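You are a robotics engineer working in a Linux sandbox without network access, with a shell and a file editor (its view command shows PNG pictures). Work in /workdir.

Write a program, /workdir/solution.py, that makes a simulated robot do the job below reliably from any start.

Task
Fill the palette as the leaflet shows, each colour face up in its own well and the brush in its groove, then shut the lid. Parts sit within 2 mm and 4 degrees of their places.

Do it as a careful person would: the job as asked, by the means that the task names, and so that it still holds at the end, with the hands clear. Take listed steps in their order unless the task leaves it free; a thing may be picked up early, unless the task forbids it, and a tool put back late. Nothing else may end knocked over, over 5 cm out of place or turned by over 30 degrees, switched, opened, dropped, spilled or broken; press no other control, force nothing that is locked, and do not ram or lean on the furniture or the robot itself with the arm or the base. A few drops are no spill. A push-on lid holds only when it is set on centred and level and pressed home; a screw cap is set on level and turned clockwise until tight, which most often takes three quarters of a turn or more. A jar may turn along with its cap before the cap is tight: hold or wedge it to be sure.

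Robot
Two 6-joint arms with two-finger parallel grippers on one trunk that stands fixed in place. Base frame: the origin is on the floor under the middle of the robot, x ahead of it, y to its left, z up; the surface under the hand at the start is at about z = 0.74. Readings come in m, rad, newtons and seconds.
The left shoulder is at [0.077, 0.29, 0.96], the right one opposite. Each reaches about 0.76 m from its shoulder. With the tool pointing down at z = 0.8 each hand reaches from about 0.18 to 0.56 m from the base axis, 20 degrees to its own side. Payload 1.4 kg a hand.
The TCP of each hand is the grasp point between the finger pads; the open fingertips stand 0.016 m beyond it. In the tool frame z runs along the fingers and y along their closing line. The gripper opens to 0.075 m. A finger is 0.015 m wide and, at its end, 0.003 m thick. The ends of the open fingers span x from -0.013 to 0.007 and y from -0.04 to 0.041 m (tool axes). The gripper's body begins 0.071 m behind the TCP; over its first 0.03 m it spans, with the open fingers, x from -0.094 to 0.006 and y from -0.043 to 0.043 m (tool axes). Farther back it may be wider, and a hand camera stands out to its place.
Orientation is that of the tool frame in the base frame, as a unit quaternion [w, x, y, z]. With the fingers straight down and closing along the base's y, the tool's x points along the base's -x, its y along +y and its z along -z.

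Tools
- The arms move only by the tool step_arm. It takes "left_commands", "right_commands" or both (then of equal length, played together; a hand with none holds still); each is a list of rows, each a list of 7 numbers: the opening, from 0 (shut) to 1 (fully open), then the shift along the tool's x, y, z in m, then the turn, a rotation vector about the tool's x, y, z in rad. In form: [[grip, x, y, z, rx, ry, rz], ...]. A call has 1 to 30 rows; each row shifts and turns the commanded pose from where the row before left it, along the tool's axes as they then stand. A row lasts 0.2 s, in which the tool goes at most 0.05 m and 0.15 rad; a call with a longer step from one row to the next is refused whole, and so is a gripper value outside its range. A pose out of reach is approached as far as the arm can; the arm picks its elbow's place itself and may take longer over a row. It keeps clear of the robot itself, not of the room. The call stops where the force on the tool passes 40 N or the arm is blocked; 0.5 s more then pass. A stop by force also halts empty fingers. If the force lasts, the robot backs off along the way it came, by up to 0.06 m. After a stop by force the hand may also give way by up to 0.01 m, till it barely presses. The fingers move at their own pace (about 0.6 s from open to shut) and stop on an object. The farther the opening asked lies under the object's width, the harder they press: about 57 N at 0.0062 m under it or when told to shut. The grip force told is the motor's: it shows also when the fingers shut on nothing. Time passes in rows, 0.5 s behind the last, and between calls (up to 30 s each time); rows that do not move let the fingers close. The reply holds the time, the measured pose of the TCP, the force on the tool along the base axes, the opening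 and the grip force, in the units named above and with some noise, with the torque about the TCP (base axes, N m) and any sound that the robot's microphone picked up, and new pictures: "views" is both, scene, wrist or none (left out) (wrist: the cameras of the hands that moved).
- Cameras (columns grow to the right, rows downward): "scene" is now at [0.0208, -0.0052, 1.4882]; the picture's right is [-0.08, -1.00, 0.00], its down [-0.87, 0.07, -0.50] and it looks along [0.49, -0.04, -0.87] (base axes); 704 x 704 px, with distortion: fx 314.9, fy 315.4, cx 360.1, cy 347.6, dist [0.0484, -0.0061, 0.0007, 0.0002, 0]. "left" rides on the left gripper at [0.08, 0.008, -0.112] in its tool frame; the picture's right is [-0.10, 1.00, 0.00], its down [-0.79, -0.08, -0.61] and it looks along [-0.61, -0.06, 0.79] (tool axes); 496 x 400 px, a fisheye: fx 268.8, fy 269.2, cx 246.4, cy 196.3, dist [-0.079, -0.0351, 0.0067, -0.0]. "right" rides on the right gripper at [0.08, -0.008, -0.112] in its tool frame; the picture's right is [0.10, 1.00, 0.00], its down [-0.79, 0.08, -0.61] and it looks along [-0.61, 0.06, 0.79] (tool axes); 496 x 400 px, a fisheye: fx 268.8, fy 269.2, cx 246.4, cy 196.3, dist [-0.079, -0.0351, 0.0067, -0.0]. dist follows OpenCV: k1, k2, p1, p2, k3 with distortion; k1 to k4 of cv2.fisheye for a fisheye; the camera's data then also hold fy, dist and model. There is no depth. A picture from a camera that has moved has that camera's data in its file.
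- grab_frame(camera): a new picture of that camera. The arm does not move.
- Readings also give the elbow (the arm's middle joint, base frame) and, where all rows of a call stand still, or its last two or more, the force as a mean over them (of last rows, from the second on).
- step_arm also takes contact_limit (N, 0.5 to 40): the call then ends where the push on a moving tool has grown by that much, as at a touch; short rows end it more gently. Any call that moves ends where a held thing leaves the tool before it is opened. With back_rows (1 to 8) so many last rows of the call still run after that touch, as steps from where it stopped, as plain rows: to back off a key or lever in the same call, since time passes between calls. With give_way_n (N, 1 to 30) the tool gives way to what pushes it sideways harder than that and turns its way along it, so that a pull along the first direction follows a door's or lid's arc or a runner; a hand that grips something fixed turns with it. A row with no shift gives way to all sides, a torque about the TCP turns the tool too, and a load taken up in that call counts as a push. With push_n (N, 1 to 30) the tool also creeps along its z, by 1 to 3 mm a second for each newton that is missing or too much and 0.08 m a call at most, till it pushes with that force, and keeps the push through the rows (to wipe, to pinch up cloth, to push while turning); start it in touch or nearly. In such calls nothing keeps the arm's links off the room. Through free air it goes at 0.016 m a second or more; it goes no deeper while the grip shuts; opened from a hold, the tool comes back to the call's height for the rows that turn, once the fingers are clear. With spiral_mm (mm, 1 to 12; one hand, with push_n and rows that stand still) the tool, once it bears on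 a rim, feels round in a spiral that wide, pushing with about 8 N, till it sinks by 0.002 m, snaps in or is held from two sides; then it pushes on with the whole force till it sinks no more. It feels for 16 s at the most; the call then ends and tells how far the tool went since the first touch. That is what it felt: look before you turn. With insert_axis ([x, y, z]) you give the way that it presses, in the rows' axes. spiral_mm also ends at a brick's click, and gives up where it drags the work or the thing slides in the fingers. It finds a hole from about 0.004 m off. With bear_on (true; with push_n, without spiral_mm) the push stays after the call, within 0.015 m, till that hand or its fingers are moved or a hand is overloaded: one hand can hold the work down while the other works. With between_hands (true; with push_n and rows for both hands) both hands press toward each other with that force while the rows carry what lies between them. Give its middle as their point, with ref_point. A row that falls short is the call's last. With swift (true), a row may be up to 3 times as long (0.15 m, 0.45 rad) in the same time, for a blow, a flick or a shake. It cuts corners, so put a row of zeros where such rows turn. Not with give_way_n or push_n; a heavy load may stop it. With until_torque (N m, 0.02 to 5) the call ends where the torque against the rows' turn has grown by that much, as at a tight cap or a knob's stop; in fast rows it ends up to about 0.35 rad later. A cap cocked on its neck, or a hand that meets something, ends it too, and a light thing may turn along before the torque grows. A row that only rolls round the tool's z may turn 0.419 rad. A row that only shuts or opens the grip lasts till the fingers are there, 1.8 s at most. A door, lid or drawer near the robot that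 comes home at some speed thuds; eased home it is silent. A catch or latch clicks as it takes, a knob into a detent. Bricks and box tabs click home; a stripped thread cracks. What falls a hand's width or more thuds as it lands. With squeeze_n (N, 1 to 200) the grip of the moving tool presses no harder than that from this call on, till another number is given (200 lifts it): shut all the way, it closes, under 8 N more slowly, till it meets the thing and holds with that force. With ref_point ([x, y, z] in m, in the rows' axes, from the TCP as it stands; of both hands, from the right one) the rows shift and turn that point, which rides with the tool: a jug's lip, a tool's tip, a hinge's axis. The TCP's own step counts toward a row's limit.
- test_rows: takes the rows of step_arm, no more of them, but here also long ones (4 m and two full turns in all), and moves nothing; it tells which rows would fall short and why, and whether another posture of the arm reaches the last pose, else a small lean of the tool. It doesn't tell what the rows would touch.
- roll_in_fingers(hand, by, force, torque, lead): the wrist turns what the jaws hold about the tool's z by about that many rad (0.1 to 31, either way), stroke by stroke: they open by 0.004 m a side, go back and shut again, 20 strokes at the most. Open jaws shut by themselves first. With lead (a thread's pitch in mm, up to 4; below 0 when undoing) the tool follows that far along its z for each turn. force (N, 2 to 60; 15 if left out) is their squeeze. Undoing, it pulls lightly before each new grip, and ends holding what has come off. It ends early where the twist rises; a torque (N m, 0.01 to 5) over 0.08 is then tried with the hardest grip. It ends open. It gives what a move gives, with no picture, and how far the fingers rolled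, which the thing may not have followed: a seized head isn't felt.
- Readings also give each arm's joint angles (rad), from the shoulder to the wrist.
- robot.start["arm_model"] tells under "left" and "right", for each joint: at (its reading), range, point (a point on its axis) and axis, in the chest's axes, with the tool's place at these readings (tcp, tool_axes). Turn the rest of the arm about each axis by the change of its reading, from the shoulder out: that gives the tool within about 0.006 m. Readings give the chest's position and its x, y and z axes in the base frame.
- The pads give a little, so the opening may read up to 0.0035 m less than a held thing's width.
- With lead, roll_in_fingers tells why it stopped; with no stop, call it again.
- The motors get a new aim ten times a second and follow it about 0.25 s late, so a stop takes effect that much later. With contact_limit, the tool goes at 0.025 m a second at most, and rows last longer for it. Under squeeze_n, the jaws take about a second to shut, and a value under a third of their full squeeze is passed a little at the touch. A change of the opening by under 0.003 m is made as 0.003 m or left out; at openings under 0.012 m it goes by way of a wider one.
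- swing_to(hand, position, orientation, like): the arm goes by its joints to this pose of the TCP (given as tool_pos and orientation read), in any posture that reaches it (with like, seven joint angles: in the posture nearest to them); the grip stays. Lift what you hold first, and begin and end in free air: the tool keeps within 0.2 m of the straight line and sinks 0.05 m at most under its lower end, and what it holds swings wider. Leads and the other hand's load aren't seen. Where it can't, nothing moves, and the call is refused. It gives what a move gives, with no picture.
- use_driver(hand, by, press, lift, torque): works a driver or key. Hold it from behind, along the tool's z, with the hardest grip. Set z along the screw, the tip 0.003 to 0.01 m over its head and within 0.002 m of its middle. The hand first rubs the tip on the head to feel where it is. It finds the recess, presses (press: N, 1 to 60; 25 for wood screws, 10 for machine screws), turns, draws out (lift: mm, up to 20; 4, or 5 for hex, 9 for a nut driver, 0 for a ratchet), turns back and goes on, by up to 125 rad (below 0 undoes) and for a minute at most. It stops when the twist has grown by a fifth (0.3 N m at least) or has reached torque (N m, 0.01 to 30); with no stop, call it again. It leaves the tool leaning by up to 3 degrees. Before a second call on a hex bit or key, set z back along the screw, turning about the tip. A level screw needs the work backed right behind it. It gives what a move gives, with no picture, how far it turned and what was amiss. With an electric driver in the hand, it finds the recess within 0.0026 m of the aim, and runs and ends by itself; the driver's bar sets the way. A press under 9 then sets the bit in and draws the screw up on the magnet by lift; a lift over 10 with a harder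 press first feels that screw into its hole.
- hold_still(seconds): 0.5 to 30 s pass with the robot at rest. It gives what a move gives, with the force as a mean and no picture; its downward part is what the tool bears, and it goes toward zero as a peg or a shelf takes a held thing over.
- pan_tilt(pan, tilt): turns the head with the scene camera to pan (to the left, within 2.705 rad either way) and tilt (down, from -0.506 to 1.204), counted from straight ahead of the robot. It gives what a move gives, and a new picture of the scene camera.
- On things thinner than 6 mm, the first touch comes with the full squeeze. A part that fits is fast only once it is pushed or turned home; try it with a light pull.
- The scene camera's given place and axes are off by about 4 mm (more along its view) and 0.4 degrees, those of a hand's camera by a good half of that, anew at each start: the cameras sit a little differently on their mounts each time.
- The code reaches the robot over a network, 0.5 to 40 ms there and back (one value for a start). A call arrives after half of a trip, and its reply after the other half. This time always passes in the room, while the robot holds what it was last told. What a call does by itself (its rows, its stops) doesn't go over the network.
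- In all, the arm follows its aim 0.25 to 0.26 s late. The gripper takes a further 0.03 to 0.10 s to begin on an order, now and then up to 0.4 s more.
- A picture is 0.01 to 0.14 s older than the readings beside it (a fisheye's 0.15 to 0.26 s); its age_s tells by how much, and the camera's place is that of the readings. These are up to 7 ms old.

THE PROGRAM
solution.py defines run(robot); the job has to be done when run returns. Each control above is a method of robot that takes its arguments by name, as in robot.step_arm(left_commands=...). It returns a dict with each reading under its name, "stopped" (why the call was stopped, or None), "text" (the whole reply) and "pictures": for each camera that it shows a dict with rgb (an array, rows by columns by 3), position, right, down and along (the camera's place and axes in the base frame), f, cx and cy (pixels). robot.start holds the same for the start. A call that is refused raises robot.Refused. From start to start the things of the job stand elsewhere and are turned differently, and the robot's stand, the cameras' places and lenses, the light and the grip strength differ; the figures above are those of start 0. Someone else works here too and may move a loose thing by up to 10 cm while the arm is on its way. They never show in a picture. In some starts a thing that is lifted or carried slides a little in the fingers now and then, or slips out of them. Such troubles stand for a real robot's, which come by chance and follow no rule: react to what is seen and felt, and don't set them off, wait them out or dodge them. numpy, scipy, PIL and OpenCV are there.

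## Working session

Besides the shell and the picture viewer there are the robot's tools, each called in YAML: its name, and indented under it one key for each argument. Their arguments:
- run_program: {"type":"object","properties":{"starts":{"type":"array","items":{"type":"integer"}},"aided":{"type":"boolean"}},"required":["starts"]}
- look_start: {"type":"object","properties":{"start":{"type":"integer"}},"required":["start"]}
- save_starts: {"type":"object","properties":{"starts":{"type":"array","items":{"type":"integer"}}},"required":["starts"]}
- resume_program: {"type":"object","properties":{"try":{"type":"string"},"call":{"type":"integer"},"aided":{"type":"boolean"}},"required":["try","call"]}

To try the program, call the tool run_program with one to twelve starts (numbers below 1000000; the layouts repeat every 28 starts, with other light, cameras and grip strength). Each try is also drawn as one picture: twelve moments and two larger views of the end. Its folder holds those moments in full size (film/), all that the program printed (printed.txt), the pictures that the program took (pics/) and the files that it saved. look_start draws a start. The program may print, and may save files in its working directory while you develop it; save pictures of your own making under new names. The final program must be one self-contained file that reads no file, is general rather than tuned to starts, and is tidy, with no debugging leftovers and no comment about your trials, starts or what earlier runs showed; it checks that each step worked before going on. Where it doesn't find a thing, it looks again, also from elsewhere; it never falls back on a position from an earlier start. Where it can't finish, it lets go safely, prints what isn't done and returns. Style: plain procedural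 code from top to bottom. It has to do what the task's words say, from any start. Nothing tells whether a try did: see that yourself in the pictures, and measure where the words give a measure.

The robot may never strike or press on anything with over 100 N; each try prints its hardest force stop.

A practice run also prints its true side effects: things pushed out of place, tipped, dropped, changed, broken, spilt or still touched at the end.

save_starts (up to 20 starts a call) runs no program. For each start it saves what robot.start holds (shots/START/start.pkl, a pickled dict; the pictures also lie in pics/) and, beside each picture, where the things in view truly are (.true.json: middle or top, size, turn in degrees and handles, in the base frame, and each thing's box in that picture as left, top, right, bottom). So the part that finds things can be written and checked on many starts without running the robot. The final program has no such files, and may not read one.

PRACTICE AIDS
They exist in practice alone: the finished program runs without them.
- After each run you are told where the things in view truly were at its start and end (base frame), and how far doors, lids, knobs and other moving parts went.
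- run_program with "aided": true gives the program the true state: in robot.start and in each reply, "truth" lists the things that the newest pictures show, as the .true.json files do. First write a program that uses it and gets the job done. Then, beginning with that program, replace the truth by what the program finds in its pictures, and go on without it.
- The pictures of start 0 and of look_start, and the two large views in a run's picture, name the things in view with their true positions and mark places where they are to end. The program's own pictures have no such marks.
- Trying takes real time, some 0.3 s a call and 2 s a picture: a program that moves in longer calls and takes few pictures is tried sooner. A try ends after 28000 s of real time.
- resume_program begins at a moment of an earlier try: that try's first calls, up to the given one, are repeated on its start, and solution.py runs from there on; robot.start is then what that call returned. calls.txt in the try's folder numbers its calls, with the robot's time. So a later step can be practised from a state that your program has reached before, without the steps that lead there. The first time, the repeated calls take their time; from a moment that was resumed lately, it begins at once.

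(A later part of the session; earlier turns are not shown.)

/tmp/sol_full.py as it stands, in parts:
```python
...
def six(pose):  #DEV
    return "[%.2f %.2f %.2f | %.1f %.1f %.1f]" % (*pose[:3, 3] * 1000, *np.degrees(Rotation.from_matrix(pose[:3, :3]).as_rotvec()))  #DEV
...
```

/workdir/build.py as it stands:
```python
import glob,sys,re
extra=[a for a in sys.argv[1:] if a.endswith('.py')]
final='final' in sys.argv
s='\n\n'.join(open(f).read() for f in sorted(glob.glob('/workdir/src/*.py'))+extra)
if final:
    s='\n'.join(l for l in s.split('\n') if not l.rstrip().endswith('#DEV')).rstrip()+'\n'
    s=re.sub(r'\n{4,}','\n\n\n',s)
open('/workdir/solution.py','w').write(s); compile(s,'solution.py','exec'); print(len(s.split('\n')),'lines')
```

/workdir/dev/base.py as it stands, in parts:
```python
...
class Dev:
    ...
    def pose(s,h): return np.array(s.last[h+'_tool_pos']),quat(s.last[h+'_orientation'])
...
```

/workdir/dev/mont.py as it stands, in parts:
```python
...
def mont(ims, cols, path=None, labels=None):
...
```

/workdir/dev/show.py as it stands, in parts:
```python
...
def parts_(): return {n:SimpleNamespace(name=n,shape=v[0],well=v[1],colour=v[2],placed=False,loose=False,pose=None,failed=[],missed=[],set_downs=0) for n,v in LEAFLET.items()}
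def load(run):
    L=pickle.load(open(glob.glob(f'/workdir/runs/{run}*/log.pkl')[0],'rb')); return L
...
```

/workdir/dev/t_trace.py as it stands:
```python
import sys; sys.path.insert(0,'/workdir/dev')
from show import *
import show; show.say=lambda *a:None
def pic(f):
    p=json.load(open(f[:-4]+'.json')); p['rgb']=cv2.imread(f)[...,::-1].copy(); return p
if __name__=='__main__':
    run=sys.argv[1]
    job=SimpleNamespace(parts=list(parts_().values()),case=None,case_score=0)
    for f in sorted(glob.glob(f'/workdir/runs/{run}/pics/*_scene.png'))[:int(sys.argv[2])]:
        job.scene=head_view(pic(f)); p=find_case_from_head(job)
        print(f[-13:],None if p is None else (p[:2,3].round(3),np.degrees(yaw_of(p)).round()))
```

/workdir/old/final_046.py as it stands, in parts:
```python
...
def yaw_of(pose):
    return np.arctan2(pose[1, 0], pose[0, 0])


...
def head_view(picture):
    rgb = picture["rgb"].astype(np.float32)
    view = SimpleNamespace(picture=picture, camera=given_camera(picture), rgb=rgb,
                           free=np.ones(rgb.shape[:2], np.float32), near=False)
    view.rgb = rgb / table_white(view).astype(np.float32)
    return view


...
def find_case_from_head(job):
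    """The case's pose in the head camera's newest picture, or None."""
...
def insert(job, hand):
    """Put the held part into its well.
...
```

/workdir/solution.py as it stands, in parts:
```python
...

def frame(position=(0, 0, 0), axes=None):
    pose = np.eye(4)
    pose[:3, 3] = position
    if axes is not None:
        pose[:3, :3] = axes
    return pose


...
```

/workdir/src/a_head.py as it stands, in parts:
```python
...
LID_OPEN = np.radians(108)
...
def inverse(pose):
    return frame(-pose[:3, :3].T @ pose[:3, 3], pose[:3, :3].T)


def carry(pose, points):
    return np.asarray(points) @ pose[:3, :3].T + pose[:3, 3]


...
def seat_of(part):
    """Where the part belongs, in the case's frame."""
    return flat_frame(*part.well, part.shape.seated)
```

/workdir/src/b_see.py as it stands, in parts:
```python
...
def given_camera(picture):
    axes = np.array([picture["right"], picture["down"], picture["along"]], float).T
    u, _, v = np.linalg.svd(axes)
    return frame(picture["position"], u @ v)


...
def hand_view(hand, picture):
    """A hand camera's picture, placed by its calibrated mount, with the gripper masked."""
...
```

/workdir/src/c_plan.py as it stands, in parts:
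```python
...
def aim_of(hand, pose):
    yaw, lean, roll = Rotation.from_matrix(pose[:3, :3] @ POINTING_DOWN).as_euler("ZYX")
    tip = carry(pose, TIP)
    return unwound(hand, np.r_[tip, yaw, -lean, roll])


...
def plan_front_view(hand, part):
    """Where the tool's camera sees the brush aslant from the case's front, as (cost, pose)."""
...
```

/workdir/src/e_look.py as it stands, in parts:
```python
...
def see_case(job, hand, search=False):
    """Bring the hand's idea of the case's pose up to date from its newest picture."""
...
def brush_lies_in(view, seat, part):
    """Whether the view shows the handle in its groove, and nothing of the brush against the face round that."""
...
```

View /workdir/view/b.png

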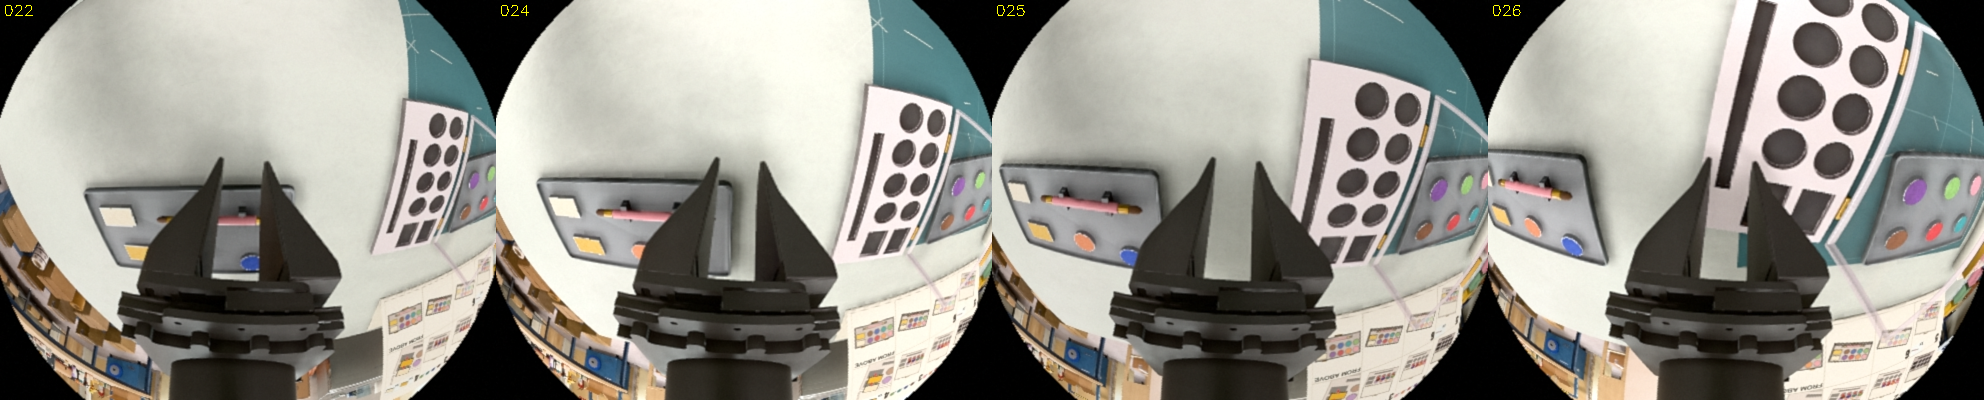

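View /workdir/view/a.png

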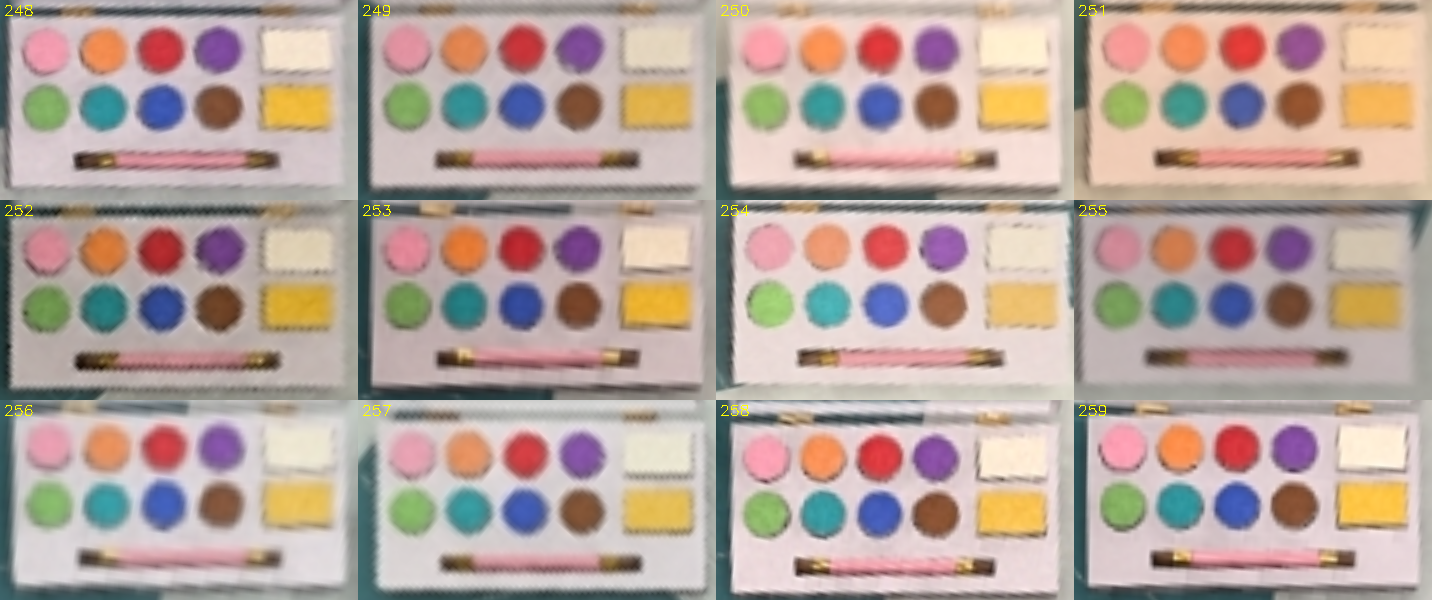

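```bash
cd /workdir; cat > dev/measure.py <<'EOF'
import numpy as np,sys
W=np.array([(-91,36),(-51,36),(-11,36),(29,36),(-91,-4),(-51,-4),(-11,-4),(29,-4),(83,36),(83,-4),(0,-41)],float)
for l in sys.stdin:
    v=list(map(float,l.split()));n=v[0];c=np.array(v[1:3]);yaw=v[3];P=np.array(v[4:26]).reshape(11,2);A=np.array(v[26:])
    best=None
    for a in np.radians(yaw+np.linspace(-.5,.5,11)):
        for dx in np.linspace(-.5,.5,5):
            for dy in np.linspace(-.5,.5,5):
                d=np.linalg.norm(P-c-[dx,dy]-W@np.array([[np.cos(a),np.sin(a)],[-np.sin(a),np.cos(a)]]),axis=1)
                if best is None or (d**2).sum()<(best**2).sum(): best=d
    print(int(n),'max mm %.1f'%best.max(),'max deg',abs((A-yaw+90)%180-90).max())
EOF
python dev/measure.py <<'EOF'
248 456 56 -13 374 110 414 101 453 92 492 84 365 70 404 62 444 53 483 44 544 71 535 33 448 15 167 -13 167
249 536 -30 -60 520 67 540 32 562 -3 582 -38 486 46 506 11 526 -23 547 -58 608 -84 573 -104 500 -49 -60 -59 120
250 543 -121 -104 599 -41 589 -80 580 -119 571 -157 560 -31 551 -71 541 -109 532 -148 558 -210 520 -201 503 -110 -104 76 76
251 415 42 -14 335 98 374 89 413 79 452 70 325 59 364 49 403 40 442 31 503 56 494 17 406 2 -14 -15 166
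252 454 -21 -41 409 66 439 39 468 13 500 -15 383 35 413 9 442 -18 472 -44 539 -50 513 -79 428 -53 -42 -41 139
253 466 -16 -85 493 77 497 37 500 -2 504 -43 453 74 457 34 460 -5 464 -45 508 -96 469 -100 424 -21 -85 95 -85
254 389 0 -13 308 55 347 46 386 37 426 27 300 15 338 7 377 -3 416 -12 477 14 469 -24 379 -41 -13 167 168
255 490 102 22 393 101 430 115 468 130 505 145 408 63 444 79 482 93 519 108 554 165 569 128 507 63 22 -158 21
256 507 -87 -82 531 8 535 -32 540 -72 546 -110 490 3 495 -37 502 -76 507 -116 553 -164 514 -169 465 -94 -82 -82 98
257 416 -126 -142 509 -98 478 -123 446 -147 415 -171 484 -66 453 -91 422 -115 390 -140 372 -205 348 -174 392 -92 -142 38 -142
258 451 71 -78 466 167 475 129 483 88 491 50 427 160 436 120 444 80 452 41 503 -3 464 -11 410 64 -78 -78 -79
259 481 -14 -85 508 79 512 39 515 0 518 -40 468 76 471 37 474 -3 478 -43 522 -93 483 -97 439 -19 -85 95 -86
EOF
cmp solution.py old/final_046.py && echo same
```

```text
248 max mm 1.7 max deg 0.0
249 max mm 1.9 max deg 1.0
250 max mm 1.1 max deg 0.0
251 max mm 1.2 max deg 1.0
252 max mm 1.8 max deg 1.0
253 max mm 1.1 max deg 0.0
254 max mm 1.7 max deg 1.0
255 max mm 1.4 max deg 1.0
256 max mm 1.7 max deg 0.0
257 max mm 2.1 max deg 0.0
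258 max mm 1.6 max deg 1.0
259 max mm 1.8 max deg 1.0
same
```

run_program:
  starts: [260,261,262,263,264,265,266,267]

```text
start 260: the program ran to its end; ended at 920 s after 753 calls; force stops 0; side effects: none; picture: runs/047_start260/film.png
truly, at the start (base frame, m): palette case middle [0.466, 0.033, 0.745], turned -17.0 degrees; round colour pan middle [0.41, 0.397, 0.748], turned -86.0 degrees; round colour pan middle [0.5, -0.201, 0.748], turned -86.0 degrees; round colour pan middle [0.482, 0.334, 0.748], turned -86.0 degrees; round colour pan middle [0.419, 0.262, 0.748], turned -86.0 degrees; round colour pan middle [0.414, 0.33, 0.748], turned -86.0 degrees; round colour pan middle [0.478, 0.402, 0.748], turned -86.0 degrees; round colour pan middle [0.495, -0.134, 0.748], turned -86.0 degrees; round colour pan middle [0.486, 0.266, 0.748], turned -86.0 degrees; oblong powder pan middle [0.437, -0.308, 0.748], turned -86.0 degrees; oblong powder pan middle [0.505, -0.288, 0.748], turned -86.0 degrees; double-ended brush middle [0.428, -0.18, 0.756], turned -86.0 degrees; palette lid middle [0.492, 0.12, 0.81], turned to 108.7 degrees (shut 0.0, open 108.0); pressed pan tray middle [0.448, 0.332, 0.745], turned -86.0 degrees; pan and brush tray middle [0.467, -0.221, 0.748], turned -86.0 degrees; face cloth middle [0.496, 0.566, 0.758], its own corners [[0.594, 0.654, 0.756], [0.405, 0.655, 0.747], [0.396, 0.503, 0.747], [0.594, 0.476, 0.751]], 39% lying open
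truly, at the end (base frame, m): palette case middle [0.43, 0.031, 0.745], turned -17.0 degrees; round colour pan middle [0.353, 0.091, 0.75], turned -153.0 degrees; round colour pan middle [0.391, 0.08, 0.75], turned 1.0 degrees; round colour pan middle [0.431, 0.068, 0.75], turned 129.0 degrees; round colour pan middle [0.469, 0.056, 0.75], turned 152.0 degrees; round colour pan middle [0.342, 0.053, 0.75], turned -142.0 degrees; round colour pan middle [0.38, 0.041, 0.75], turned -161.0 degrees; round colour pan middle [0.419, 0.03, 0.75], turned 140.0 degrees; round colour pan middle [0.457, 0.018, 0.75], turned -111.0 degrees; oblong powder pan middle [0.519, 0.04, 0.75], turned -17.0 degrees; oblong powder pan middle [0.508, 0.002, 0.75], turned -17.0 degrees; double-ended brush middle [0.42, -0.009, 0.751], turned 163.0 degrees; pressed pan tray middle [0.448, 0.331, 0.745], turned -86.0 degrees; face cloth middle [0.496, 0.566, 0.758], its own corners [[0.594, 0.654, 0.756], [0.405, 0.655, 0.747], [0.396, 0.503, 0.747], [0.594, 0.476, 0.751]], 39% lying open; face cloth tray middle [0.495, 0.565, 0.76], turned -90.0 degrees; pan and brush tray middle [0.467, -0.221, 0.748], turned -86.0 degrees
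truly, parts that move: palette lid turns from 0 (shut) to 108 (open) degrees: 108.7 at the start, -0 to 110 on the way, -0 at the end

start 261: the program ran to its end; ended at 1089 s after 920 calls; force stops 0; side effects: none; picture: runs/047_start261/film.png
truly, at the start (base frame, m): palette case middle [0.523, -0.091, 0.745], turned -143.0 degrees; round colour pan middle [0.419, 0.251, 0.748], turned -95.0 degrees; round colour pan middle [0.503, -0.349, 0.748], turned -89.0 degrees; round colour pan middle [0.48, 0.178, 0.748], turned -95.0 degrees; round colour pan middle [0.406, 0.116, 0.748], turned -95.0 degrees; round colour pan middle [0.413, 0.184, 0.748], turned -95.0 degrees; round colour pan middle [0.486, 0.245, 0.748], turned -95.0 degrees; round colour pan middle [0.502, -0.282, 0.748], turned -89.0 degrees; round colour pan middle [0.474, 0.11, 0.748], turned -95.0 degrees; oblong powder pan middle [0.436, -0.453, 0.748], turned -89.0 degrees; oblong powder pan middle [0.505, -0.437, 0.748], turned -89.0 degrees; double-ended brush middle [0.433, -0.325, 0.756], turned -89.0 degrees; face cloth middle [0.496, 0.416, 0.758], its own corners [[0.594, 0.504, 0.756], [0.405, 0.505, 0.747], [0.396, 0.353, 0.747], [0.594, 0.326, 0.751]], 39% lying open; face cloth tray middle [0.495, 0.415, 0.76], turned -90.0 degrees; pan and brush tray middle [0.469, -0.367, 0.748], turned -89.0 degrees; pressed pan tray middle [0.446, 0.181, 0.745], turned -95.0 degrees
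truly, at the end (base frame, m): palette case middle [0.523, -0.091, 0.745], turned -142.0 degrees; round colour pan middle [0.617, -0.065, 0.75], turned -65.0 degrees; round colour pan middle [0.585, -0.089, 0.75], turned -115.0 degrees; round colour pan middle [0.554, -0.112, 0.75], turned -155.0 degrees; round colour pan middle [0.521, -0.137, 0.75], turned -146.0 degrees; round colour pan middle [0.593, -0.033, 0.75], turned -124.0 degrees; round colour pan middle [0.561, -0.057, 0.75], turned -117.0 degrees; round colour pan middle [0.529, -0.081, 0.75], turned 69.0 degrees; round colour pan middle [0.497, -0.105, 0.75], turned 128.0 degrees; oblong powder pan middle [0.479, -0.169, 0.75], turned -142.0 degrees; oblong powder pan middle [0.455, -0.139, 0.75], turned 38.0 degrees; double-ended brush middle [0.499, -0.058, 0.751], turned 38.0 degrees; face cloth middle [0.496, 0.416, 0.758], its own corners [[0.594, 0.504, 0.756], [0.405, 0.505, 0.747], [0.396, 0.353, 0.747], [0.594, 0.326, 0.751]], 39% lying open; pan and brush tray middle [0.469, -0.367, 0.748], turned -89.0 degrees; face cloth tray middle [0.495, 0.415, 0.76], turned -90.0 degrees; pressed pan tray middle [0.446, 0.181, 0.745], turned -95.0 degrees
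truly, parts that move: palette lid turns from 0 (shut) to 108 (open) degrees: 108.7 at the start, -0 to 109.5 on the way, -0 at the end

start 262: the program ran to its end; ended at 1087 s after 872 calls; force stops 0; side effects: none; picture: runs/047_start262/film.png
truly, at the start (base frame, m): palette case middle [0.478, 0.019, 0.745], turned 1.0 degrees; round colour pan middle [0.468, 0.354, 0.748], turned -88.0 degrees; round colour pan middle [0.548, -0.24, 0.748], turned -88.0 degrees; round colour pan middle [0.537, 0.288, 0.748], turned -88.0 degrees; round colour pan middle [0.471, 0.218, 0.748], turned -88.0 degrees; round colour pan middle [0.469, 0.286, 0.748], turned -88.0 degrees; round colour pan middle [0.535, 0.356, 0.748], turned -88.0 degrees; round colour pan middle [0.526, -0.182, 0.748], turned 167.0 degrees; round colour pan middle [0.539, 0.22, 0.748], turned -88.0 degrees; oblong powder pan middle [0.482, -0.345, 0.748], turned -88.0 degrees; oblong powder pan middle [0.55, -0.328, 0.748], turned -88.0 degrees; double-ended brush middle [0.477, -0.217, 0.756], turned -88.0 degrees; palette lid middle [0.476, 0.11, 0.81], turned to 108.7 degrees (shut 0.0, open 108.0); pressed pan tray middle [0.503, 0.287, 0.745], turned -88.0 degrees; pan and brush tray middle [0.514, -0.259, 0.748], turned -88.0 degrees; face cloth middle [0.546, 0.516, 0.758], its own corners [[0.644, 0.604, 0.756], [0.455, 0.605, 0.747], [0.446, 0.453, 0.747], [0.644, 0.426, 0.751]], 39% lying open
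truly, at the end (base frame, m): palette case middle [0.44, 0.017, 0.745], turned 2.0 degrees; round colour pan middle [0.349, 0.049, 0.75], turned 134.0 degrees; round colour pan middle [0.389, 0.05, 0.75], turned 12.0 degrees; round colour pan middle [0.428, 0.052, 0.75], turned -80.0 degrees; round colour pan middle [0.468, 0.053, 0.75], turned -173.0 degrees; round colour pan middle [0.349, 0.009, 0.75], turned -137.0 degrees; round colour pan middle [0.389, 0.01, 0.75], turned -175.0 degrees; round colour pan middle [0.429, 0.012, 0.75], turned -166.0 degrees; round colour pan middle [0.47, 0.013, 0.75], turned -101.0 degrees; oblong powder pan middle [0.522, 0.054, 0.75], turned -178.0 degrees; oblong powder pan middle [0.523, 0.014, 0.75], turned 2.0 degrees; double-ended brush middle [0.443, -0.025, 0.751], turned -178.0 degrees; face cloth middle [0.546, 0.516, 0.758], its own corners [[0.644, 0.604, 0.756], [0.455, 0.605, 0.747], [0.446, 0.453, 0.747], [0.644, 0.426, 0.751]], 39% lying open; face cloth tray middle [0.545, 0.515, 0.76], turned -90.0 degrees; pressed pan tray middle [0.503, 0.287, 0.745], turned -88.0 degrees; pan and brush tray middle [0.514, -0.259, 0.748], turned -88.0 degrees
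truly, parts that move: palette lid turns from 0 (shut) to 108 (open) degrees: 108.7 at the start, -0 to 110 on the way, -0 at the end

start 263: the program ran to its end; ended at 1180 s after 977 calls; force stops 0; side effects: none; picture: runs/047_start263/film.png
truly, at the start (base frame, m): palette case middle [0.541, 0.064, 0.745], turned -41.0 degrees; round colour pan middle [0.431, 0.414, 0.748], turned -95.0 degrees; round colour pan middle [0.504, -0.187, 0.748], turned -90.0 degrees; round colour pan middle [0.492, 0.34, 0.748], turned -95.0 degrees; round colour pan middle [0.418, 0.279, 0.748], turned -95.0 degrees; round colour pan middle [0.424, 0.347, 0.748], turned -95.0 degrees; round colour pan middle [0.499, 0.408, 0.748], turned -95.0 degrees; round colour pan middle [0.504, -0.12, 0.748], turned -90.0 degrees; round colour pan middle [0.486, 0.272, 0.748], turned -95.0 degrees; oblong powder pan middle [0.435, -0.29, 0.748], turned -90.0 degrees; oblong powder pan middle [0.504, -0.275, 0.748], turned -90.0 degrees; double-ended brush middle [0.434, -0.162, 0.756], turned -90.0 degrees; face cloth middle [0.496, 0.566, 0.758], its own corners [[0.594, 0.654, 0.756], [0.405, 0.655, 0.747], [0.396, 0.503, 0.747], [0.594, 0.476, 0.751]], 39% lying open; pan and brush tray middle [0.47, -0.205, 0.748], turned -90.0 degrees; face cloth tray middle [0.495, 0.565, 0.76], turned -90.0 degrees; pressed pan tray middle [0.458, 0.343, 0.745], turned -95.0 degrees
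truly, at the end (base frame, m): palette case middle [0.5, 0.065, 0.745], turned -41.0 degrees; round colour pan middle [0.454, 0.152, 0.75], turned 172.0 degrees; round colour pan middle [0.484, 0.125, 0.75], turned 15.0 degrees; round colour pan middle [0.515, 0.098, 0.75], turned 81.0 degrees; round colour pan middle [0.545, 0.072, 0.75], turned -47.0 degrees; round colour pan middle [0.428, 0.121, 0.75], turned 173.0 degrees; round colour pan middle [0.459, 0.095, 0.75], turned -137.0 degrees; round colour pan middle [0.488, 0.068, 0.75], turned 108.0 degrees; round colour pan middle [0.518, 0.042, 0.75], turned -176.0 degrees; oblong powder pan middle [0.586, 0.037, 0.75], turned -41.0 degrees; oblong powder pan middle [0.559, 0.007, 0.75], turned -41.0 degrees; double-ended brush middle [0.473, 0.032, 0.751], turned 139.0 degrees; pressed pan tray middle [0.458, 0.343, 0.745], turned -95.0 degrees; face cloth middle [0.496, 0.566, 0.758], its own corners [[0.594, 0.654, 0.756], [0.405, 0.655, 0.747], [0.396, 0.503, 0.747], [0.594, 0.476, 0.751]], 39% lying open; face cloth tray middle [0.495, 0.565, 0.76], turned -90.0 degrees; pan and brush tray middle [0.469, -0.205, 0.748], turned -90.0 degrees
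truly, parts that move: palette lid turns from 0 (shut) to 108 (open) degrees: 108.7 at the start, -0 to 110 on the way, -0 at the end

start 264: the program ran to its end; ended at 1103 s after 896 calls; force stops 0; side effects: none; picture: runs/047_start264/film.png
truly, at the start (base frame, m): palette case middle [0.511, -0.012, 0.745], turned -23.0 degrees; round colour pan middle [0.431, 0.279, 0.748], turned -92.0 degrees; round colour pan middle [0.504, -0.287, 0.748], turned -90.0 degrees; round colour pan middle [0.497, 0.209, 0.748], turned -92.0 degrees; round colour pan middle [0.428, 0.143, 0.748], turned -92.0 degrees; round colour pan middle [0.429, 0.211, 0.748], turned -92.0 degrees; round colour pan middle [0.499, 0.277, 0.748], turned -92.0 degrees; round colour pan middle [0.488, -0.237, 0.748], turned 117.0 degrees; round colour pan middle [0.496, 0.142, 0.748], turned -92.0 degrees; oblong powder pan middle [0.435, -0.39, 0.748], turned -90.0 degrees; oblong powder pan middle [0.504, -0.375, 0.748], turned -90.0 degrees; double-ended brush middle [0.434, -0.262, 0.756], turned -90.0 degrees; face cloth middle [0.496, 0.466, 0.758], its own corners [[0.594, 0.554, 0.756], [0.405, 0.555, 0.747], [0.396, 0.403, 0.747], [0.594, 0.376, 0.751]], 39% lying open; face cloth tray middle [0.495, 0.465, 0.76], turned -90.0 degrees; palette lid middle [0.547, 0.071, 0.81], turned to 108.7 degrees (shut 0.0, open 108.0); pan and brush tray middle [0.47, -0.305, 0.748], turned -90.0 degrees
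truly, at the end (base frame, m): palette case middle [0.484, -0.044, 0.745], turned -23.0 degrees; round colour pan middle [0.413, 0.023, 0.75], turned -149.0 degrees; round colour pan middle [0.451, 0.009, 0.75], turned -10.0 degrees; round colour pan middle [0.487, -0.006, 0.75], turned 56.0 degrees; round colour pan middle [0.525, -0.023, 0.75], turned 10.0 degrees; round colour pan middle [0.398, -0.012, 0.75], turned -159.0 degrees; round colour pan middle [0.435, -0.029, 0.75], turned -137.0 degrees; round colour pan middle [0.472, -0.044, 0.75], turned 69.0 degrees; round colour pan middle [0.508, -0.06, 0.75], turned -57.0 degrees; oblong powder pan middle [0.575, -0.044, 0.75], turned -24.0 degrees; oblong powder pan middle [0.558, -0.081, 0.75], turned -23.0 degrees; double-ended brush middle [0.469, -0.083, 0.751], turned 157.0 degrees; face cloth middle [0.496, 0.466, 0.758], its own corners [[0.594, 0.554, 0.756], [0.405, 0.555, 0.747], [0.396, 0.403, 0.747], [0.594, 0.376, 0.751]], 39% lying open; face cloth tray middle [0.495, 0.465, 0.76], turned -90.0 degrees; pan and brush tray middle [0.47, -0.305, 0.748], turned -90.0 degrees; pressed pan tray middle [0.463, 0.21, 0.745], turned -92.0 degrees
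truly, parts that move: palette lid turns from 0 (shut) to 108 (open) degrees: 108.7 at the start, -0 to 110 on the way, -0 at the end

start 265: the program ran to its end; ended at 2113 s after 1620 calls; force stops 0; side effects: none; picture: runs/047_start265/film.png
truly, at the start (base frame, m): palette case middle [0.587, -0.06, 0.745], turned 176.0 degrees; round colour pan middle [0.48, 0.247, 0.748], turned -93.0 degrees; round colour pan middle [0.537, -0.34, 0.748], turned -85.0 degrees; round colour pan middle [0.544, 0.176, 0.748], turned -93.0 degrees; round colour pan middle [0.473, 0.112, 0.748], turned -93.0 degrees; round colour pan middle [0.477, 0.18, 0.748], turned -93.0 degrees; round colour pan middle [0.548, 0.244, 0.748], turned -93.0 degrees; round colour pan middle [0.519, -0.265, 0.748], turned -16.0 degrees; round colour pan middle [0.541, 0.109, 0.748], turned -93.0 degrees; oblong powder pan middle [0.478, -0.449, 0.748], turned -85.0 degrees; oblong powder pan middle [0.545, -0.428, 0.748], turned -85.0 degrees; double-ended brush middle [0.465, -0.322, 0.756], turned -85.0 degrees; face cloth middle [0.546, 0.416, 0.758], its own corners [[0.644, 0.504, 0.756], [0.455, 0.505, 0.747], [0.446, 0.353, 0.747], [0.644, 0.326, 0.751]], 39% lying open; face cloth tray middle [0.545, 0.415, 0.76], turned -90.0 degrees; palette lid middle [0.58, -0.151, 0.81], turned to 108.7 degrees (shut 0.0, open 108.0); pan and brush tray middle [0.505, -0.361, 0.748], turned -85.0 degrees
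truly, at the end (base frame, m): palette case middle [0.602, -0.108, 0.745], turned 168.0 degrees; round colour pan middle [0.684, -0.161, 0.75], turned -115.0 degrees; round colour pan middle [0.645, -0.153, 0.75], turned -102.0 degrees; round colour pan middle [0.606, -0.145, 0.75], turned 6.0 degrees; round colour pan middle [0.567, -0.137, 0.75], turned -150.0 degrees; round colour pan middle [0.693, -0.122, 0.75], turned -126.0 degrees; round colour pan middle [0.653, -0.113, 0.75], turned 13.0 degrees; round colour pan middle [0.614, -0.105, 0.75], turned -103.0 degrees; round colour pan middle [0.575, -0.097, 0.75], turned -45.0 degrees; oblong powder pan middle [0.513, -0.126, 0.75], turned -12.0 degrees; oblong powder pan middle [0.522, -0.086, 0.75], turned -12.0 degrees; double-ended brush middle [0.609, -0.067, 0.751], turned -12.0 degrees; pan and brush tray middle [0.503, -0.361, 0.748], turned -84.0 degrees; face cloth middle [0.546, 0.416, 0.758], its own corners [[0.644, 0.504, 0.756], [0.455, 0.505, 0.747], [0.446, 0.353, 0.747], [0.644, 0.326, 0.751]], 39% lying open; face cloth tray middle [0.545, 0.415, 0.76], turned -90.0 degrees; pressed pan tray middle [0.511, 0.178, 0.745], turned -93.0 degrees
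truly, parts that move: palette lid turns from 0 (shut) to 108 (open) degrees: 108.7 at the start, 108.7 to 110 on the way, 110 at the end
Not done: brush, shutting the lid

start 266: the program ran to its end; ended at 887 s after 715 calls; force stops 0; side effects: none; picture: runs/047_start266/film.png
truly, at the start (base frame, m): palette case middle [0.449, -0.025, 0.745], turned -115.0 degrees; round colour pan middle [0.436, 0.298, 0.748], turned -90.0 degrees; round colour pan middle [0.504, -0.287, 0.748], turned -90.0 degrees; round colour pan middle [0.504, 0.23, 0.748], turned -90.0 degrees; round colour pan middle [0.436, 0.162, 0.748], turned -90.0 degrees; round colour pan middle [0.436, 0.23, 0.748], turned -90.0 degrees; round colour pan middle [0.504, 0.298, 0.748], turned -90.0 degrees; round colour pan middle [0.504, -0.22, 0.748], turned -90.0 degrees; round colour pan middle [0.504, 0.162, 0.748], turned -90.0 degrees; oblong powder pan middle [0.435, -0.39, 0.748], turned -90.0 degrees; oblong powder pan middle [0.504, -0.375, 0.748], turned -90.0 degrees; double-ended brush middle [0.434, -0.262, 0.756], turned -90.0 degrees; pressed pan tray middle [0.47, 0.23, 0.745], turned -90.0 degrees; palette lid middle [0.532, -0.064, 0.81], turned to 108.7 degrees (shut 0.0, open 108.0); face cloth middle [0.496, 0.466, 0.758], its own corners [[0.594, 0.554, 0.756], [0.405, 0.555, 0.747], [0.396, 0.403, 0.747], [0.594, 0.376, 0.751]], 39% lying open; face cloth tray middle [0.495, 0.465, 0.76], turned -90.0 degrees
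truly, at the end (base frame, m): palette case middle [0.45, -0.026, 0.745], turned -114.0 degrees; round colour pan middle [0.52, 0.043, 0.75], turned -89.0 degrees; round colour pan middle [0.503, 0.006, 0.75], turned -119.0 degrees; round colour pan middle [0.487, -0.031, 0.75], turned -110.0 degrees; round colour pan middle [0.47, -0.067, 0.75], turned -124.0 degrees; round colour pan middle [0.483, 0.059, 0.75], turned 137.0 degrees; round colour pan middle [0.467, 0.023, 0.75], turned 97.0 degrees; round colour pan middle [0.45, -0.014, 0.75], turned 32.0 degrees; round colour pan middle [0.434, -0.05, 0.75], turned 37.0 degrees; oblong powder pan middle [0.448, -0.116, 0.75], turned -114.0 degrees; oblong powder pan middle [0.412, -0.1, 0.75], turned 66.0 degrees; double-ended brush middle [0.412, -0.007, 0.751], turned 66.0 degrees; face cloth middle [0.496, 0.466, 0.758], its own corners [[0.594, 0.554, 0.756], [0.405, 0.555, 0.747], [0.396, 0.403, 0.747], [0.594, 0.376, 0.751]], 39% lying open; face cloth tray middle [0.495, 0.465, 0.76], turned -90.0 degrees; pan and brush tray middle [0.47, -0.305, 0.748], turned -90.0 degrees; pressed pan tray middle [0.47, 0.23, 0.745], turned -90.0 degrees
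truly, parts that move: palette lid turns from 0 (shut) to 108 (open) degrees: 108.7 at the start, -0 to 109.5 on the way, -0 at the end

start 267: the program ran to its end; ended at 1072 s after 827 calls; force stops 0; side effects: none; picture: runs/047_start267/film.png
truly, at the start (base frame, m): palette case middle [0.446, -0.165, 0.745], turned -170.0 degrees; round colour pan middle [0.429, 0.212, 0.748], turned -99.0 degrees; round colour pan middle [0.51, -0.39, 0.748], turned -92.0 degrees; round colour pan middle [0.487, 0.135, 0.748], turned -99.0 degrees; round colour pan middle [0.409, 0.078, 0.748], turned -99.0 degrees; round colour pan middle [0.419, 0.145, 0.748], turned -99.0 degrees; round colour pan middle [0.497, 0.202, 0.748], turned -99.0 degrees; round colour pan middle [0.495, -0.319, 0.748], turned 18.0 degrees; round colour pan middle [0.477, 0.068, 0.748], turned -99.0 degrees; oblong powder pan middle [0.438, -0.491, 0.748], turned -92.0 degrees; oblong powder pan middle [0.507, -0.478, 0.748], turned -92.0 degrees; double-ended brush middle [0.44, -0.363, 0.756], turned -92.0 degrees; palette lid middle [0.462, -0.255, 0.81], turned to 108.7 degrees (shut 0.0, open 108.0); face cloth middle [0.496, 0.366, 0.758], its own corners [[0.594, 0.454, 0.756], [0.405, 0.455, 0.747], [0.396, 0.303, 0.747], [0.594, 0.276, 0.751]], 39% lying open; face cloth tray middle [0.495, 0.365, 0.76], turned -90.0 degrees; pan and brush tray middle [0.475, -0.407, 0.748], turned -92.0 degrees
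truly, at the end (base frame, m): palette case middle [0.41, -0.145, 0.745], turned -169.0 degrees; round colour pan middle [0.506, -0.162, 0.75], turned 30.0 degrees; round colour pan middle [0.467, -0.17, 0.75], turned 88.0 degrees; round colour pan middle [0.427, -0.177, 0.75], turned 13.0 degrees; round colour pan middle [0.388, -0.184, 0.75], turned -150.0 degrees; round colour pan middle [0.499, -0.123, 0.75], turned -121.0 degrees; round colour pan middle [0.46, -0.13, 0.75], turned -92.0 degrees; round colour pan middle [0.42, -0.137, 0.75], turned 40.0 degrees; round colour pan middle [0.381, -0.145, 0.75], turned -101.0 degrees; oblong powder pan middle [0.336, -0.194, 0.75], turned 10.0 degrees; oblong powder pan middle [0.329, -0.155, 0.75], turned 10.0 degrees; double-ended brush middle [0.404, -0.103, 0.751], turned -169.0 degrees; pan and brush tray middle [0.475, -0.407, 0.748], turned -91.0 degrees; face cloth middle [0.496, 0.366, 0.758], its own corners [[0.594, 0.454, 0.756], [0.405, 0.455, 0.747], [0.396, 0.303, 0.747], [0.594, 0.276, 0.751]], 39% lying open; face cloth tray middle [0.495, 0.365, 0.76], turned -90.0 degrees; palette lid middle [0.41, -0.142, 0.759], turned to -0.0 degrees (shut 0.0, open 108.0)
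truly, parts that move: palette lid turns from 0 (shut) to 108 (open) degrees: 108.7 at the start, -0 to 110 on the way, -0 at the end
```

```bash
cd /workdir; python - <<'EOF'
import sys; sys.path.insert(0,'/workdir/dev')
from t_trace import *
fs=sorted(glob.glob('/workdir/runs/047_start265/pics/*.png'),key=lambda f:int(f.split('/')[-1].split('_')[0]))
job=SimpleNamespace(parts=list(parts_().values()),case=None,case_score=0)
for f in [f for f in fs if 'scene' in f][:9]:
    job.scene=head_view(pic(f)); p=find_case_from_head(job)
    print(f[-13:],None if p is None else (p[:2,3].round(3),np.degrees(yaw_of(p)).round()))
print(' '.join(f.split('/')[-1].replace('.png','').replace('_scene','S').replace('_left','l').replace('_right','r') for f in fs[-130:]))
EOF
```

```text
000_scene.png (array([ 0.589, -0.057]), np.float64(175.0))
006_scene.png (array([ 0.591, -0.058]), np.float64(176.0))
021_scene.png (array([ 0.591, -0.058]), np.float64(176.0))
033_scene.png (array([ 0.65 , -0.089]), np.float64(168.0))
073_scene.png (array([ 0.609, -0.107]), np.float64(168.0))
074_scene.png (array([ 0.609, -0.107]), np.float64(168.0))
143_scene.png (array([ 0.607, -0.107]), np.float64(168.0))
187_scene.png (array([ 0.608, -0.107]), np.float64(168.0))
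248_scene.png (array([ 0.607, -0.107]), np.float64(168.0))
1122r 1123r 1126l 1129S 1130r 1136r 1147r 1159S 1160l 1163S 1164r 1171r 1182r 1195S 1196l 1199S 1200r 1206r 1217r 1232S 1233l 1236S 1237r 1243r 1254r 1265r 1271S 1272l 1275S 1276r 1283r 1294r 1303r 1305r 1308r 1311r 1319r 1326r 1327r 1334r 1336r 1354l 1358S 1359l 1360l 1361l 1362l 1363l 1366r 1367r 1368r 1369r 1370r 1373l 1376S 1377r 1383r 1394r 1403S 1404l 1407S 1408r 1413r 1424r 1432S 1433l 1436S 1437r 1443r 1454r 1464S 1465l 1468S 1469r 1477r 1488r 1502S 1503l 1506S 1507r 1512r 1523r 1536S 1537l 1538l 1539l 1540l 1541l 1544r 1545r 1546r 1547r 1548r 1551l 1554S 1555r 1558S 1559l 1562S 1563r 1570r 1581r 1591S 1592l 1595S 1596r 1599S 1600l 1603S 1604r 1611r 1622r 1633S 1634l 1637S 1638r 1641S 1642l 1643l 1644l 1645l 1646l 1649r 1650r 1651r 1652r 1653r 1656l 1659S 1660r
```

```bash
cd /workdir; python - <<'EOF'
import sys; sys.path.insert(0,'/workdir/dev')
from t_trace import *
R='/workdir/runs/047_start265/pics/'
ns=['1160_left','1196_left','1660_right','1656_left']
mont([cv2.imread(R+n+'.png') for n in ns],4,'/workdir/view/b.png',ns)
for n in ns: print(n,json.load(open(R+n+'.json'))['position'])
fs=sorted(glob.glob(R+'*.png'),key=lambda f:int(f.split('/')[-1].split('_')[0]))
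print(' '.join(f.split('/')[-1].replace('.png','').replace('_scene','S').replace('_left','l').replace('_right','r') for f in fs[-190:-128]))
EOF
python build.py; cp solution.py /tmp/dev_046.py
```

```text
1160_left [0.4695, 0.0712, 0.853]
1196_left [0.4686, 0.0737, 0.856]
1660_right [0.4739, -0.0479, 0.8699]
1656_left [0.4696, 0.0744, 0.8567]
865r 877r 879r 882r 883r 884r 885r 889r 894r 909r 910r 911r 912r 918r 920r 934r 937S 938r 945r 949r 956r 958r 971r 974S 975r 981r 987r 989r 992r 993r 994r 995r 1000r 1008r 1014r 1015r 1022r 1025r 1044l 1047S 1048l 1051S 1052r 1058r 1069r 1080S 1081l 1084S 1085r 1090r 1101r 1111S 1112l 1113l 1114l 1115l 1116l 1119r 1120r 1121r 1122r 1123r
1993 lines
```

View /workdir/view/b.png

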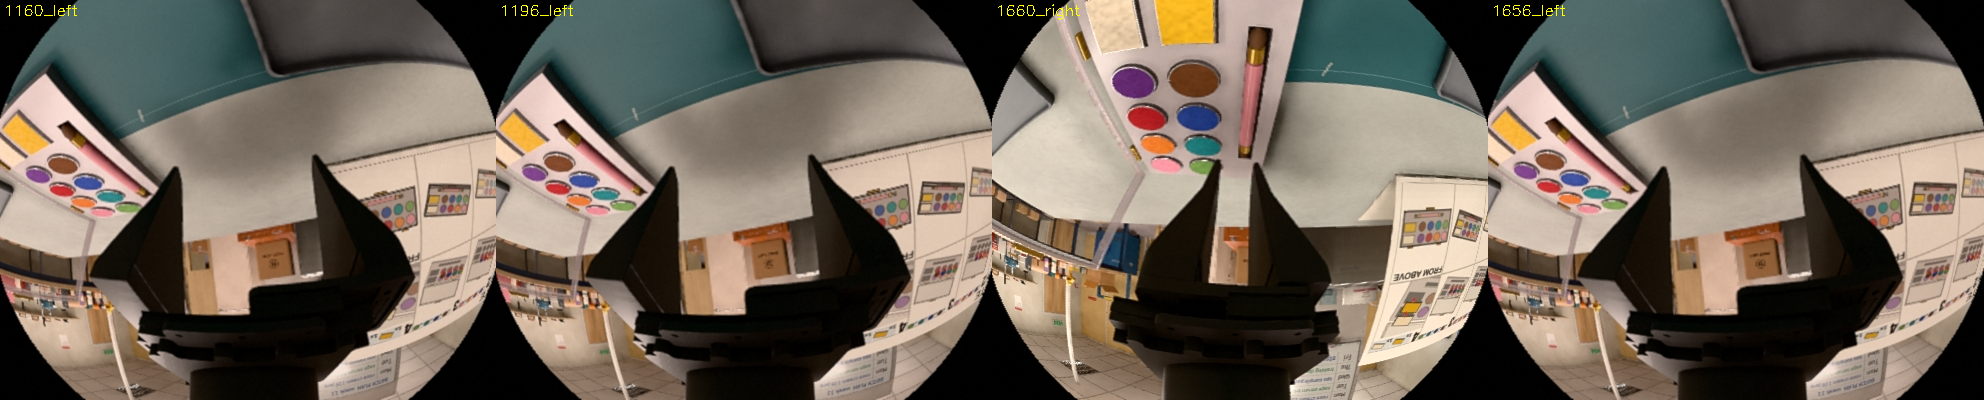

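run_program:
  starts: [265]
  aided: true

```text
start 265: the program ran to its end; ended at 1518 s after 1176 calls; force stops 0; side effects: none; picture: runs/048_start265/film.png
truly, at the start (base frame, m): palette case middle [0.587, -0.06, 0.745], turned 176.0 degrees; round colour pan middle [0.48, 0.247, 0.748], turned -93.0 degrees; round colour pan middle [0.537, -0.34, 0.748], turned -85.0 degrees; round colour pan middle [0.544, 0.176, 0.748], turned -93.0 degrees; round colour pan middle [0.473, 0.112, 0.748], turned -93.0 degrees; round colour pan middle [0.477, 0.18, 0.748], turned -93.0 degrees; round colour pan middle [0.548, 0.244, 0.748], turned -93.0 degrees; round colour pan middle [0.519, -0.265, 0.748], turned -16.0 degrees; round colour pan middle [0.541, 0.109, 0.748], turned -93.0 degrees; oblong powder pan middle [0.478, -0.449, 0.748], turned -85.0 degrees; oblong powder pan middle [0.545, -0.428, 0.748], turned -85.0 degrees; double-ended brush middle [0.465, -0.322, 0.756], turned -85.0 degrees; face cloth middle [0.546, 0.416, 0.758], its own corners [[0.644, 0.504, 0.756], [0.455, 0.505, 0.747], [0.446, 0.353, 0.747], [0.644, 0.326, 0.751]], 39% lying open; face cloth tray middle [0.545, 0.415, 0.76], turned -90.0 degrees; palette lid middle [0.58, -0.151, 0.81], turned to 108.7 degrees (shut 0.0, open 108.0); pan and brush tray middle [0.505, -0.361, 0.748], turned -85.0 degrees
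truly, at the end (base frame, m): palette case middle [0.545, -0.063, 0.745], turned 175.0 degrees; round colour pan middle [0.633, -0.106, 0.75], turned -96.0 degrees; round colour pan middle [0.593, -0.103, 0.75], turned -90.0 degrees; round colour pan middle [0.553, -0.1, 0.75], turned 22.0 degrees; round colour pan middle [0.514, -0.095, 0.75], turned -116.0 degrees; round colour pan middle [0.637, -0.066, 0.75], turned -117.0 degrees; round colour pan middle [0.596, -0.063, 0.75], turned 37.0 degrees; round colour pan middle [0.557, -0.06, 0.75], turned 8.0 degrees; round colour pan middle [0.517, -0.056, 0.75], turned -113.0 degrees; oblong powder pan middle [0.46, -0.091, 0.75], turned -5.0 degrees; oblong powder pan middle [0.464, -0.052, 0.75], turned -5.0 degrees; double-ended brush middle [0.548, -0.021, 0.751], turned 176.0 degrees; pan and brush tray middle [0.505, -0.361, 0.748], turned -84.0 degrees; face cloth middle [0.546, 0.416, 0.758], its own corners [[0.644, 0.504, 0.756], [0.455, 0.505, 0.747], [0.446, 0.353, 0.747], [0.644, 0.326, 0.751]], 39% lying open; face cloth tray middle [0.545, 0.415, 0.76], turned -90.0 degrees; pressed pan tray middle [0.51, 0.178, 0.745], turned -93.0 degrees
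truly, parts that move: palette lid turns from 0 (shut) to 108 (open) degrees: 108.7 at the start, -0 to 110 on the way, -0 at the end
```

```bash
cd /workdir; cat > dev/t_265.py <<'EOF'
import sys; sys.path.insert(0,'/workdir/dev')
from t_trace import *
show.dev_note=lambda *a,**k:None
R='/workdir/runs/047_start265/pics/'
L=load('048_start265')
cal={h:[e for e in L if e['kind']=='view' and e['hand']==h][-1] for h in ('left','right')}
def mkhand(name,f,op):
    c=cal[name]; p=pic(R+f+'.png')
    h=SimpleNamespace(name=name,side=1 if name=='left' else -1,mount=c['mount'],reading=given_camera(p)@inverse(c['given_mount']),opening=op,white=c['white'],held=None,shoulder=np.array([0.06,0.3 if name=='left' else -0.3,0.96]))
    h.view=hand_view(h,p); return h
parts=list(parts_().values())
for p in parts: p.placed=p.name!='brush'
B=parts[-1]; B.loose=True
job=SimpleNamespace(parts=parts,case=None,case_score=0,scene=head_view(pic(R+'1159_scene.png')))
job.case=SimpleNamespace(pose=find_case_from_head(job),lid=LID_OPEN); print(six(job.case.pose))
if __name__=='__main__':
  show.say=print
  ims=[]
  for name,f,op in [('left',n+'_left',0.075) for n in ('1044','1048','1081','1126','1160','1196','1656')]+[('right','1660_right',0.018),('right','1130_right',0.018)]:
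    h=mkhand(name,f,op); h.case=job.case
    ok=see_case(job,h,search=True); print(f,'seen',ok,getattr(h,'dev_share',None),six(inverse(job.case.pose)@h.case.pose))
    seat=h.case.pose@seat_of(B); print('   eye',(carry(inverse(seat),h.view.camera[:3,3])*1000).round(),'lies in',brush_lies_in(h.view,seat,B))
  for h in (mkhand('left','1160_left',0.075),mkhand('right','1660_right',0.018)):
    h.case=job.case; c,p=plan_front_view(h,B); print(h.name,c,aim_of(h,p).round(2),(carry(inverse(job.case.pose@seat_of(B)),(p@h.mount)[:3,3])*1000).round())
EOF
python dev/t_265.py; grep -h "lies in" runs/04[0-8]*/dev.txt | awk '{print $4}' | sort | uniq -c
```

```text
[599.88 -105.73 751.00 | 0.0 0.0 168.0]
spot case 0.32
1044_left seen False None [0.00 0.00 0.00 | 0.0 0.0 0.0]
   eye [ 161. -106.  102.] lies in False
spot case 0.33
1048_left seen False None [0.00 0.00 0.00 | 0.0 0.0 0.0]
   eye [ 159. -108.  103.] lies in False
spot case 0.34
1081_left seen False None [0.00 0.00 0.00 | 0.0 0.0 0.0]
   eye [ 162. -112.   99.] lies in False
spot case 0.32
1126_left seen False None [0.00 0.00 0.00 | 0.0 0.0 0.0]
   eye [ 158. -107.  104.] lies in False
spot case 0.30
1160_left seen False None [0.00 0.00 0.00 | 0.0 0.0 0.0]
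   eye [ 161. -106.  102.] lies in False
spot case 0.31
1196_left seen False None [0.00 0.00 0.00 | 0.0 0.0 0.0]
   eye [ 162. -108.  105.] lies in False
spot case 0.30
1656_left seen False None [0.00 0.00 0.00 | 0.0 0.0 0.0]
   eye [ 161. -109.  105.] lies in False
1660_right seen True 0.9336144954701656 [-4.37 3.05 -4.97 | -0.0 -1.8 -0.7]
   eye [146.   8. 119.] lies in False
spot case 0.64
1130_right seen True 0.9372751446895042 [-3.33 1.36 -5.41 | -0.4 -1.6 -0.4]
   eye [143.  -1. 106.] lies in False
left 7.784196102421338 [ 0.6   0.04  0.79 -0.21  0.63  0.  ] [ 163. -109.  100.]
right 17.892567928989155 [ 0.54  0.05  0.79 -0.21  0.63  0.  ] [226. -94. 100.]
     35 True
```

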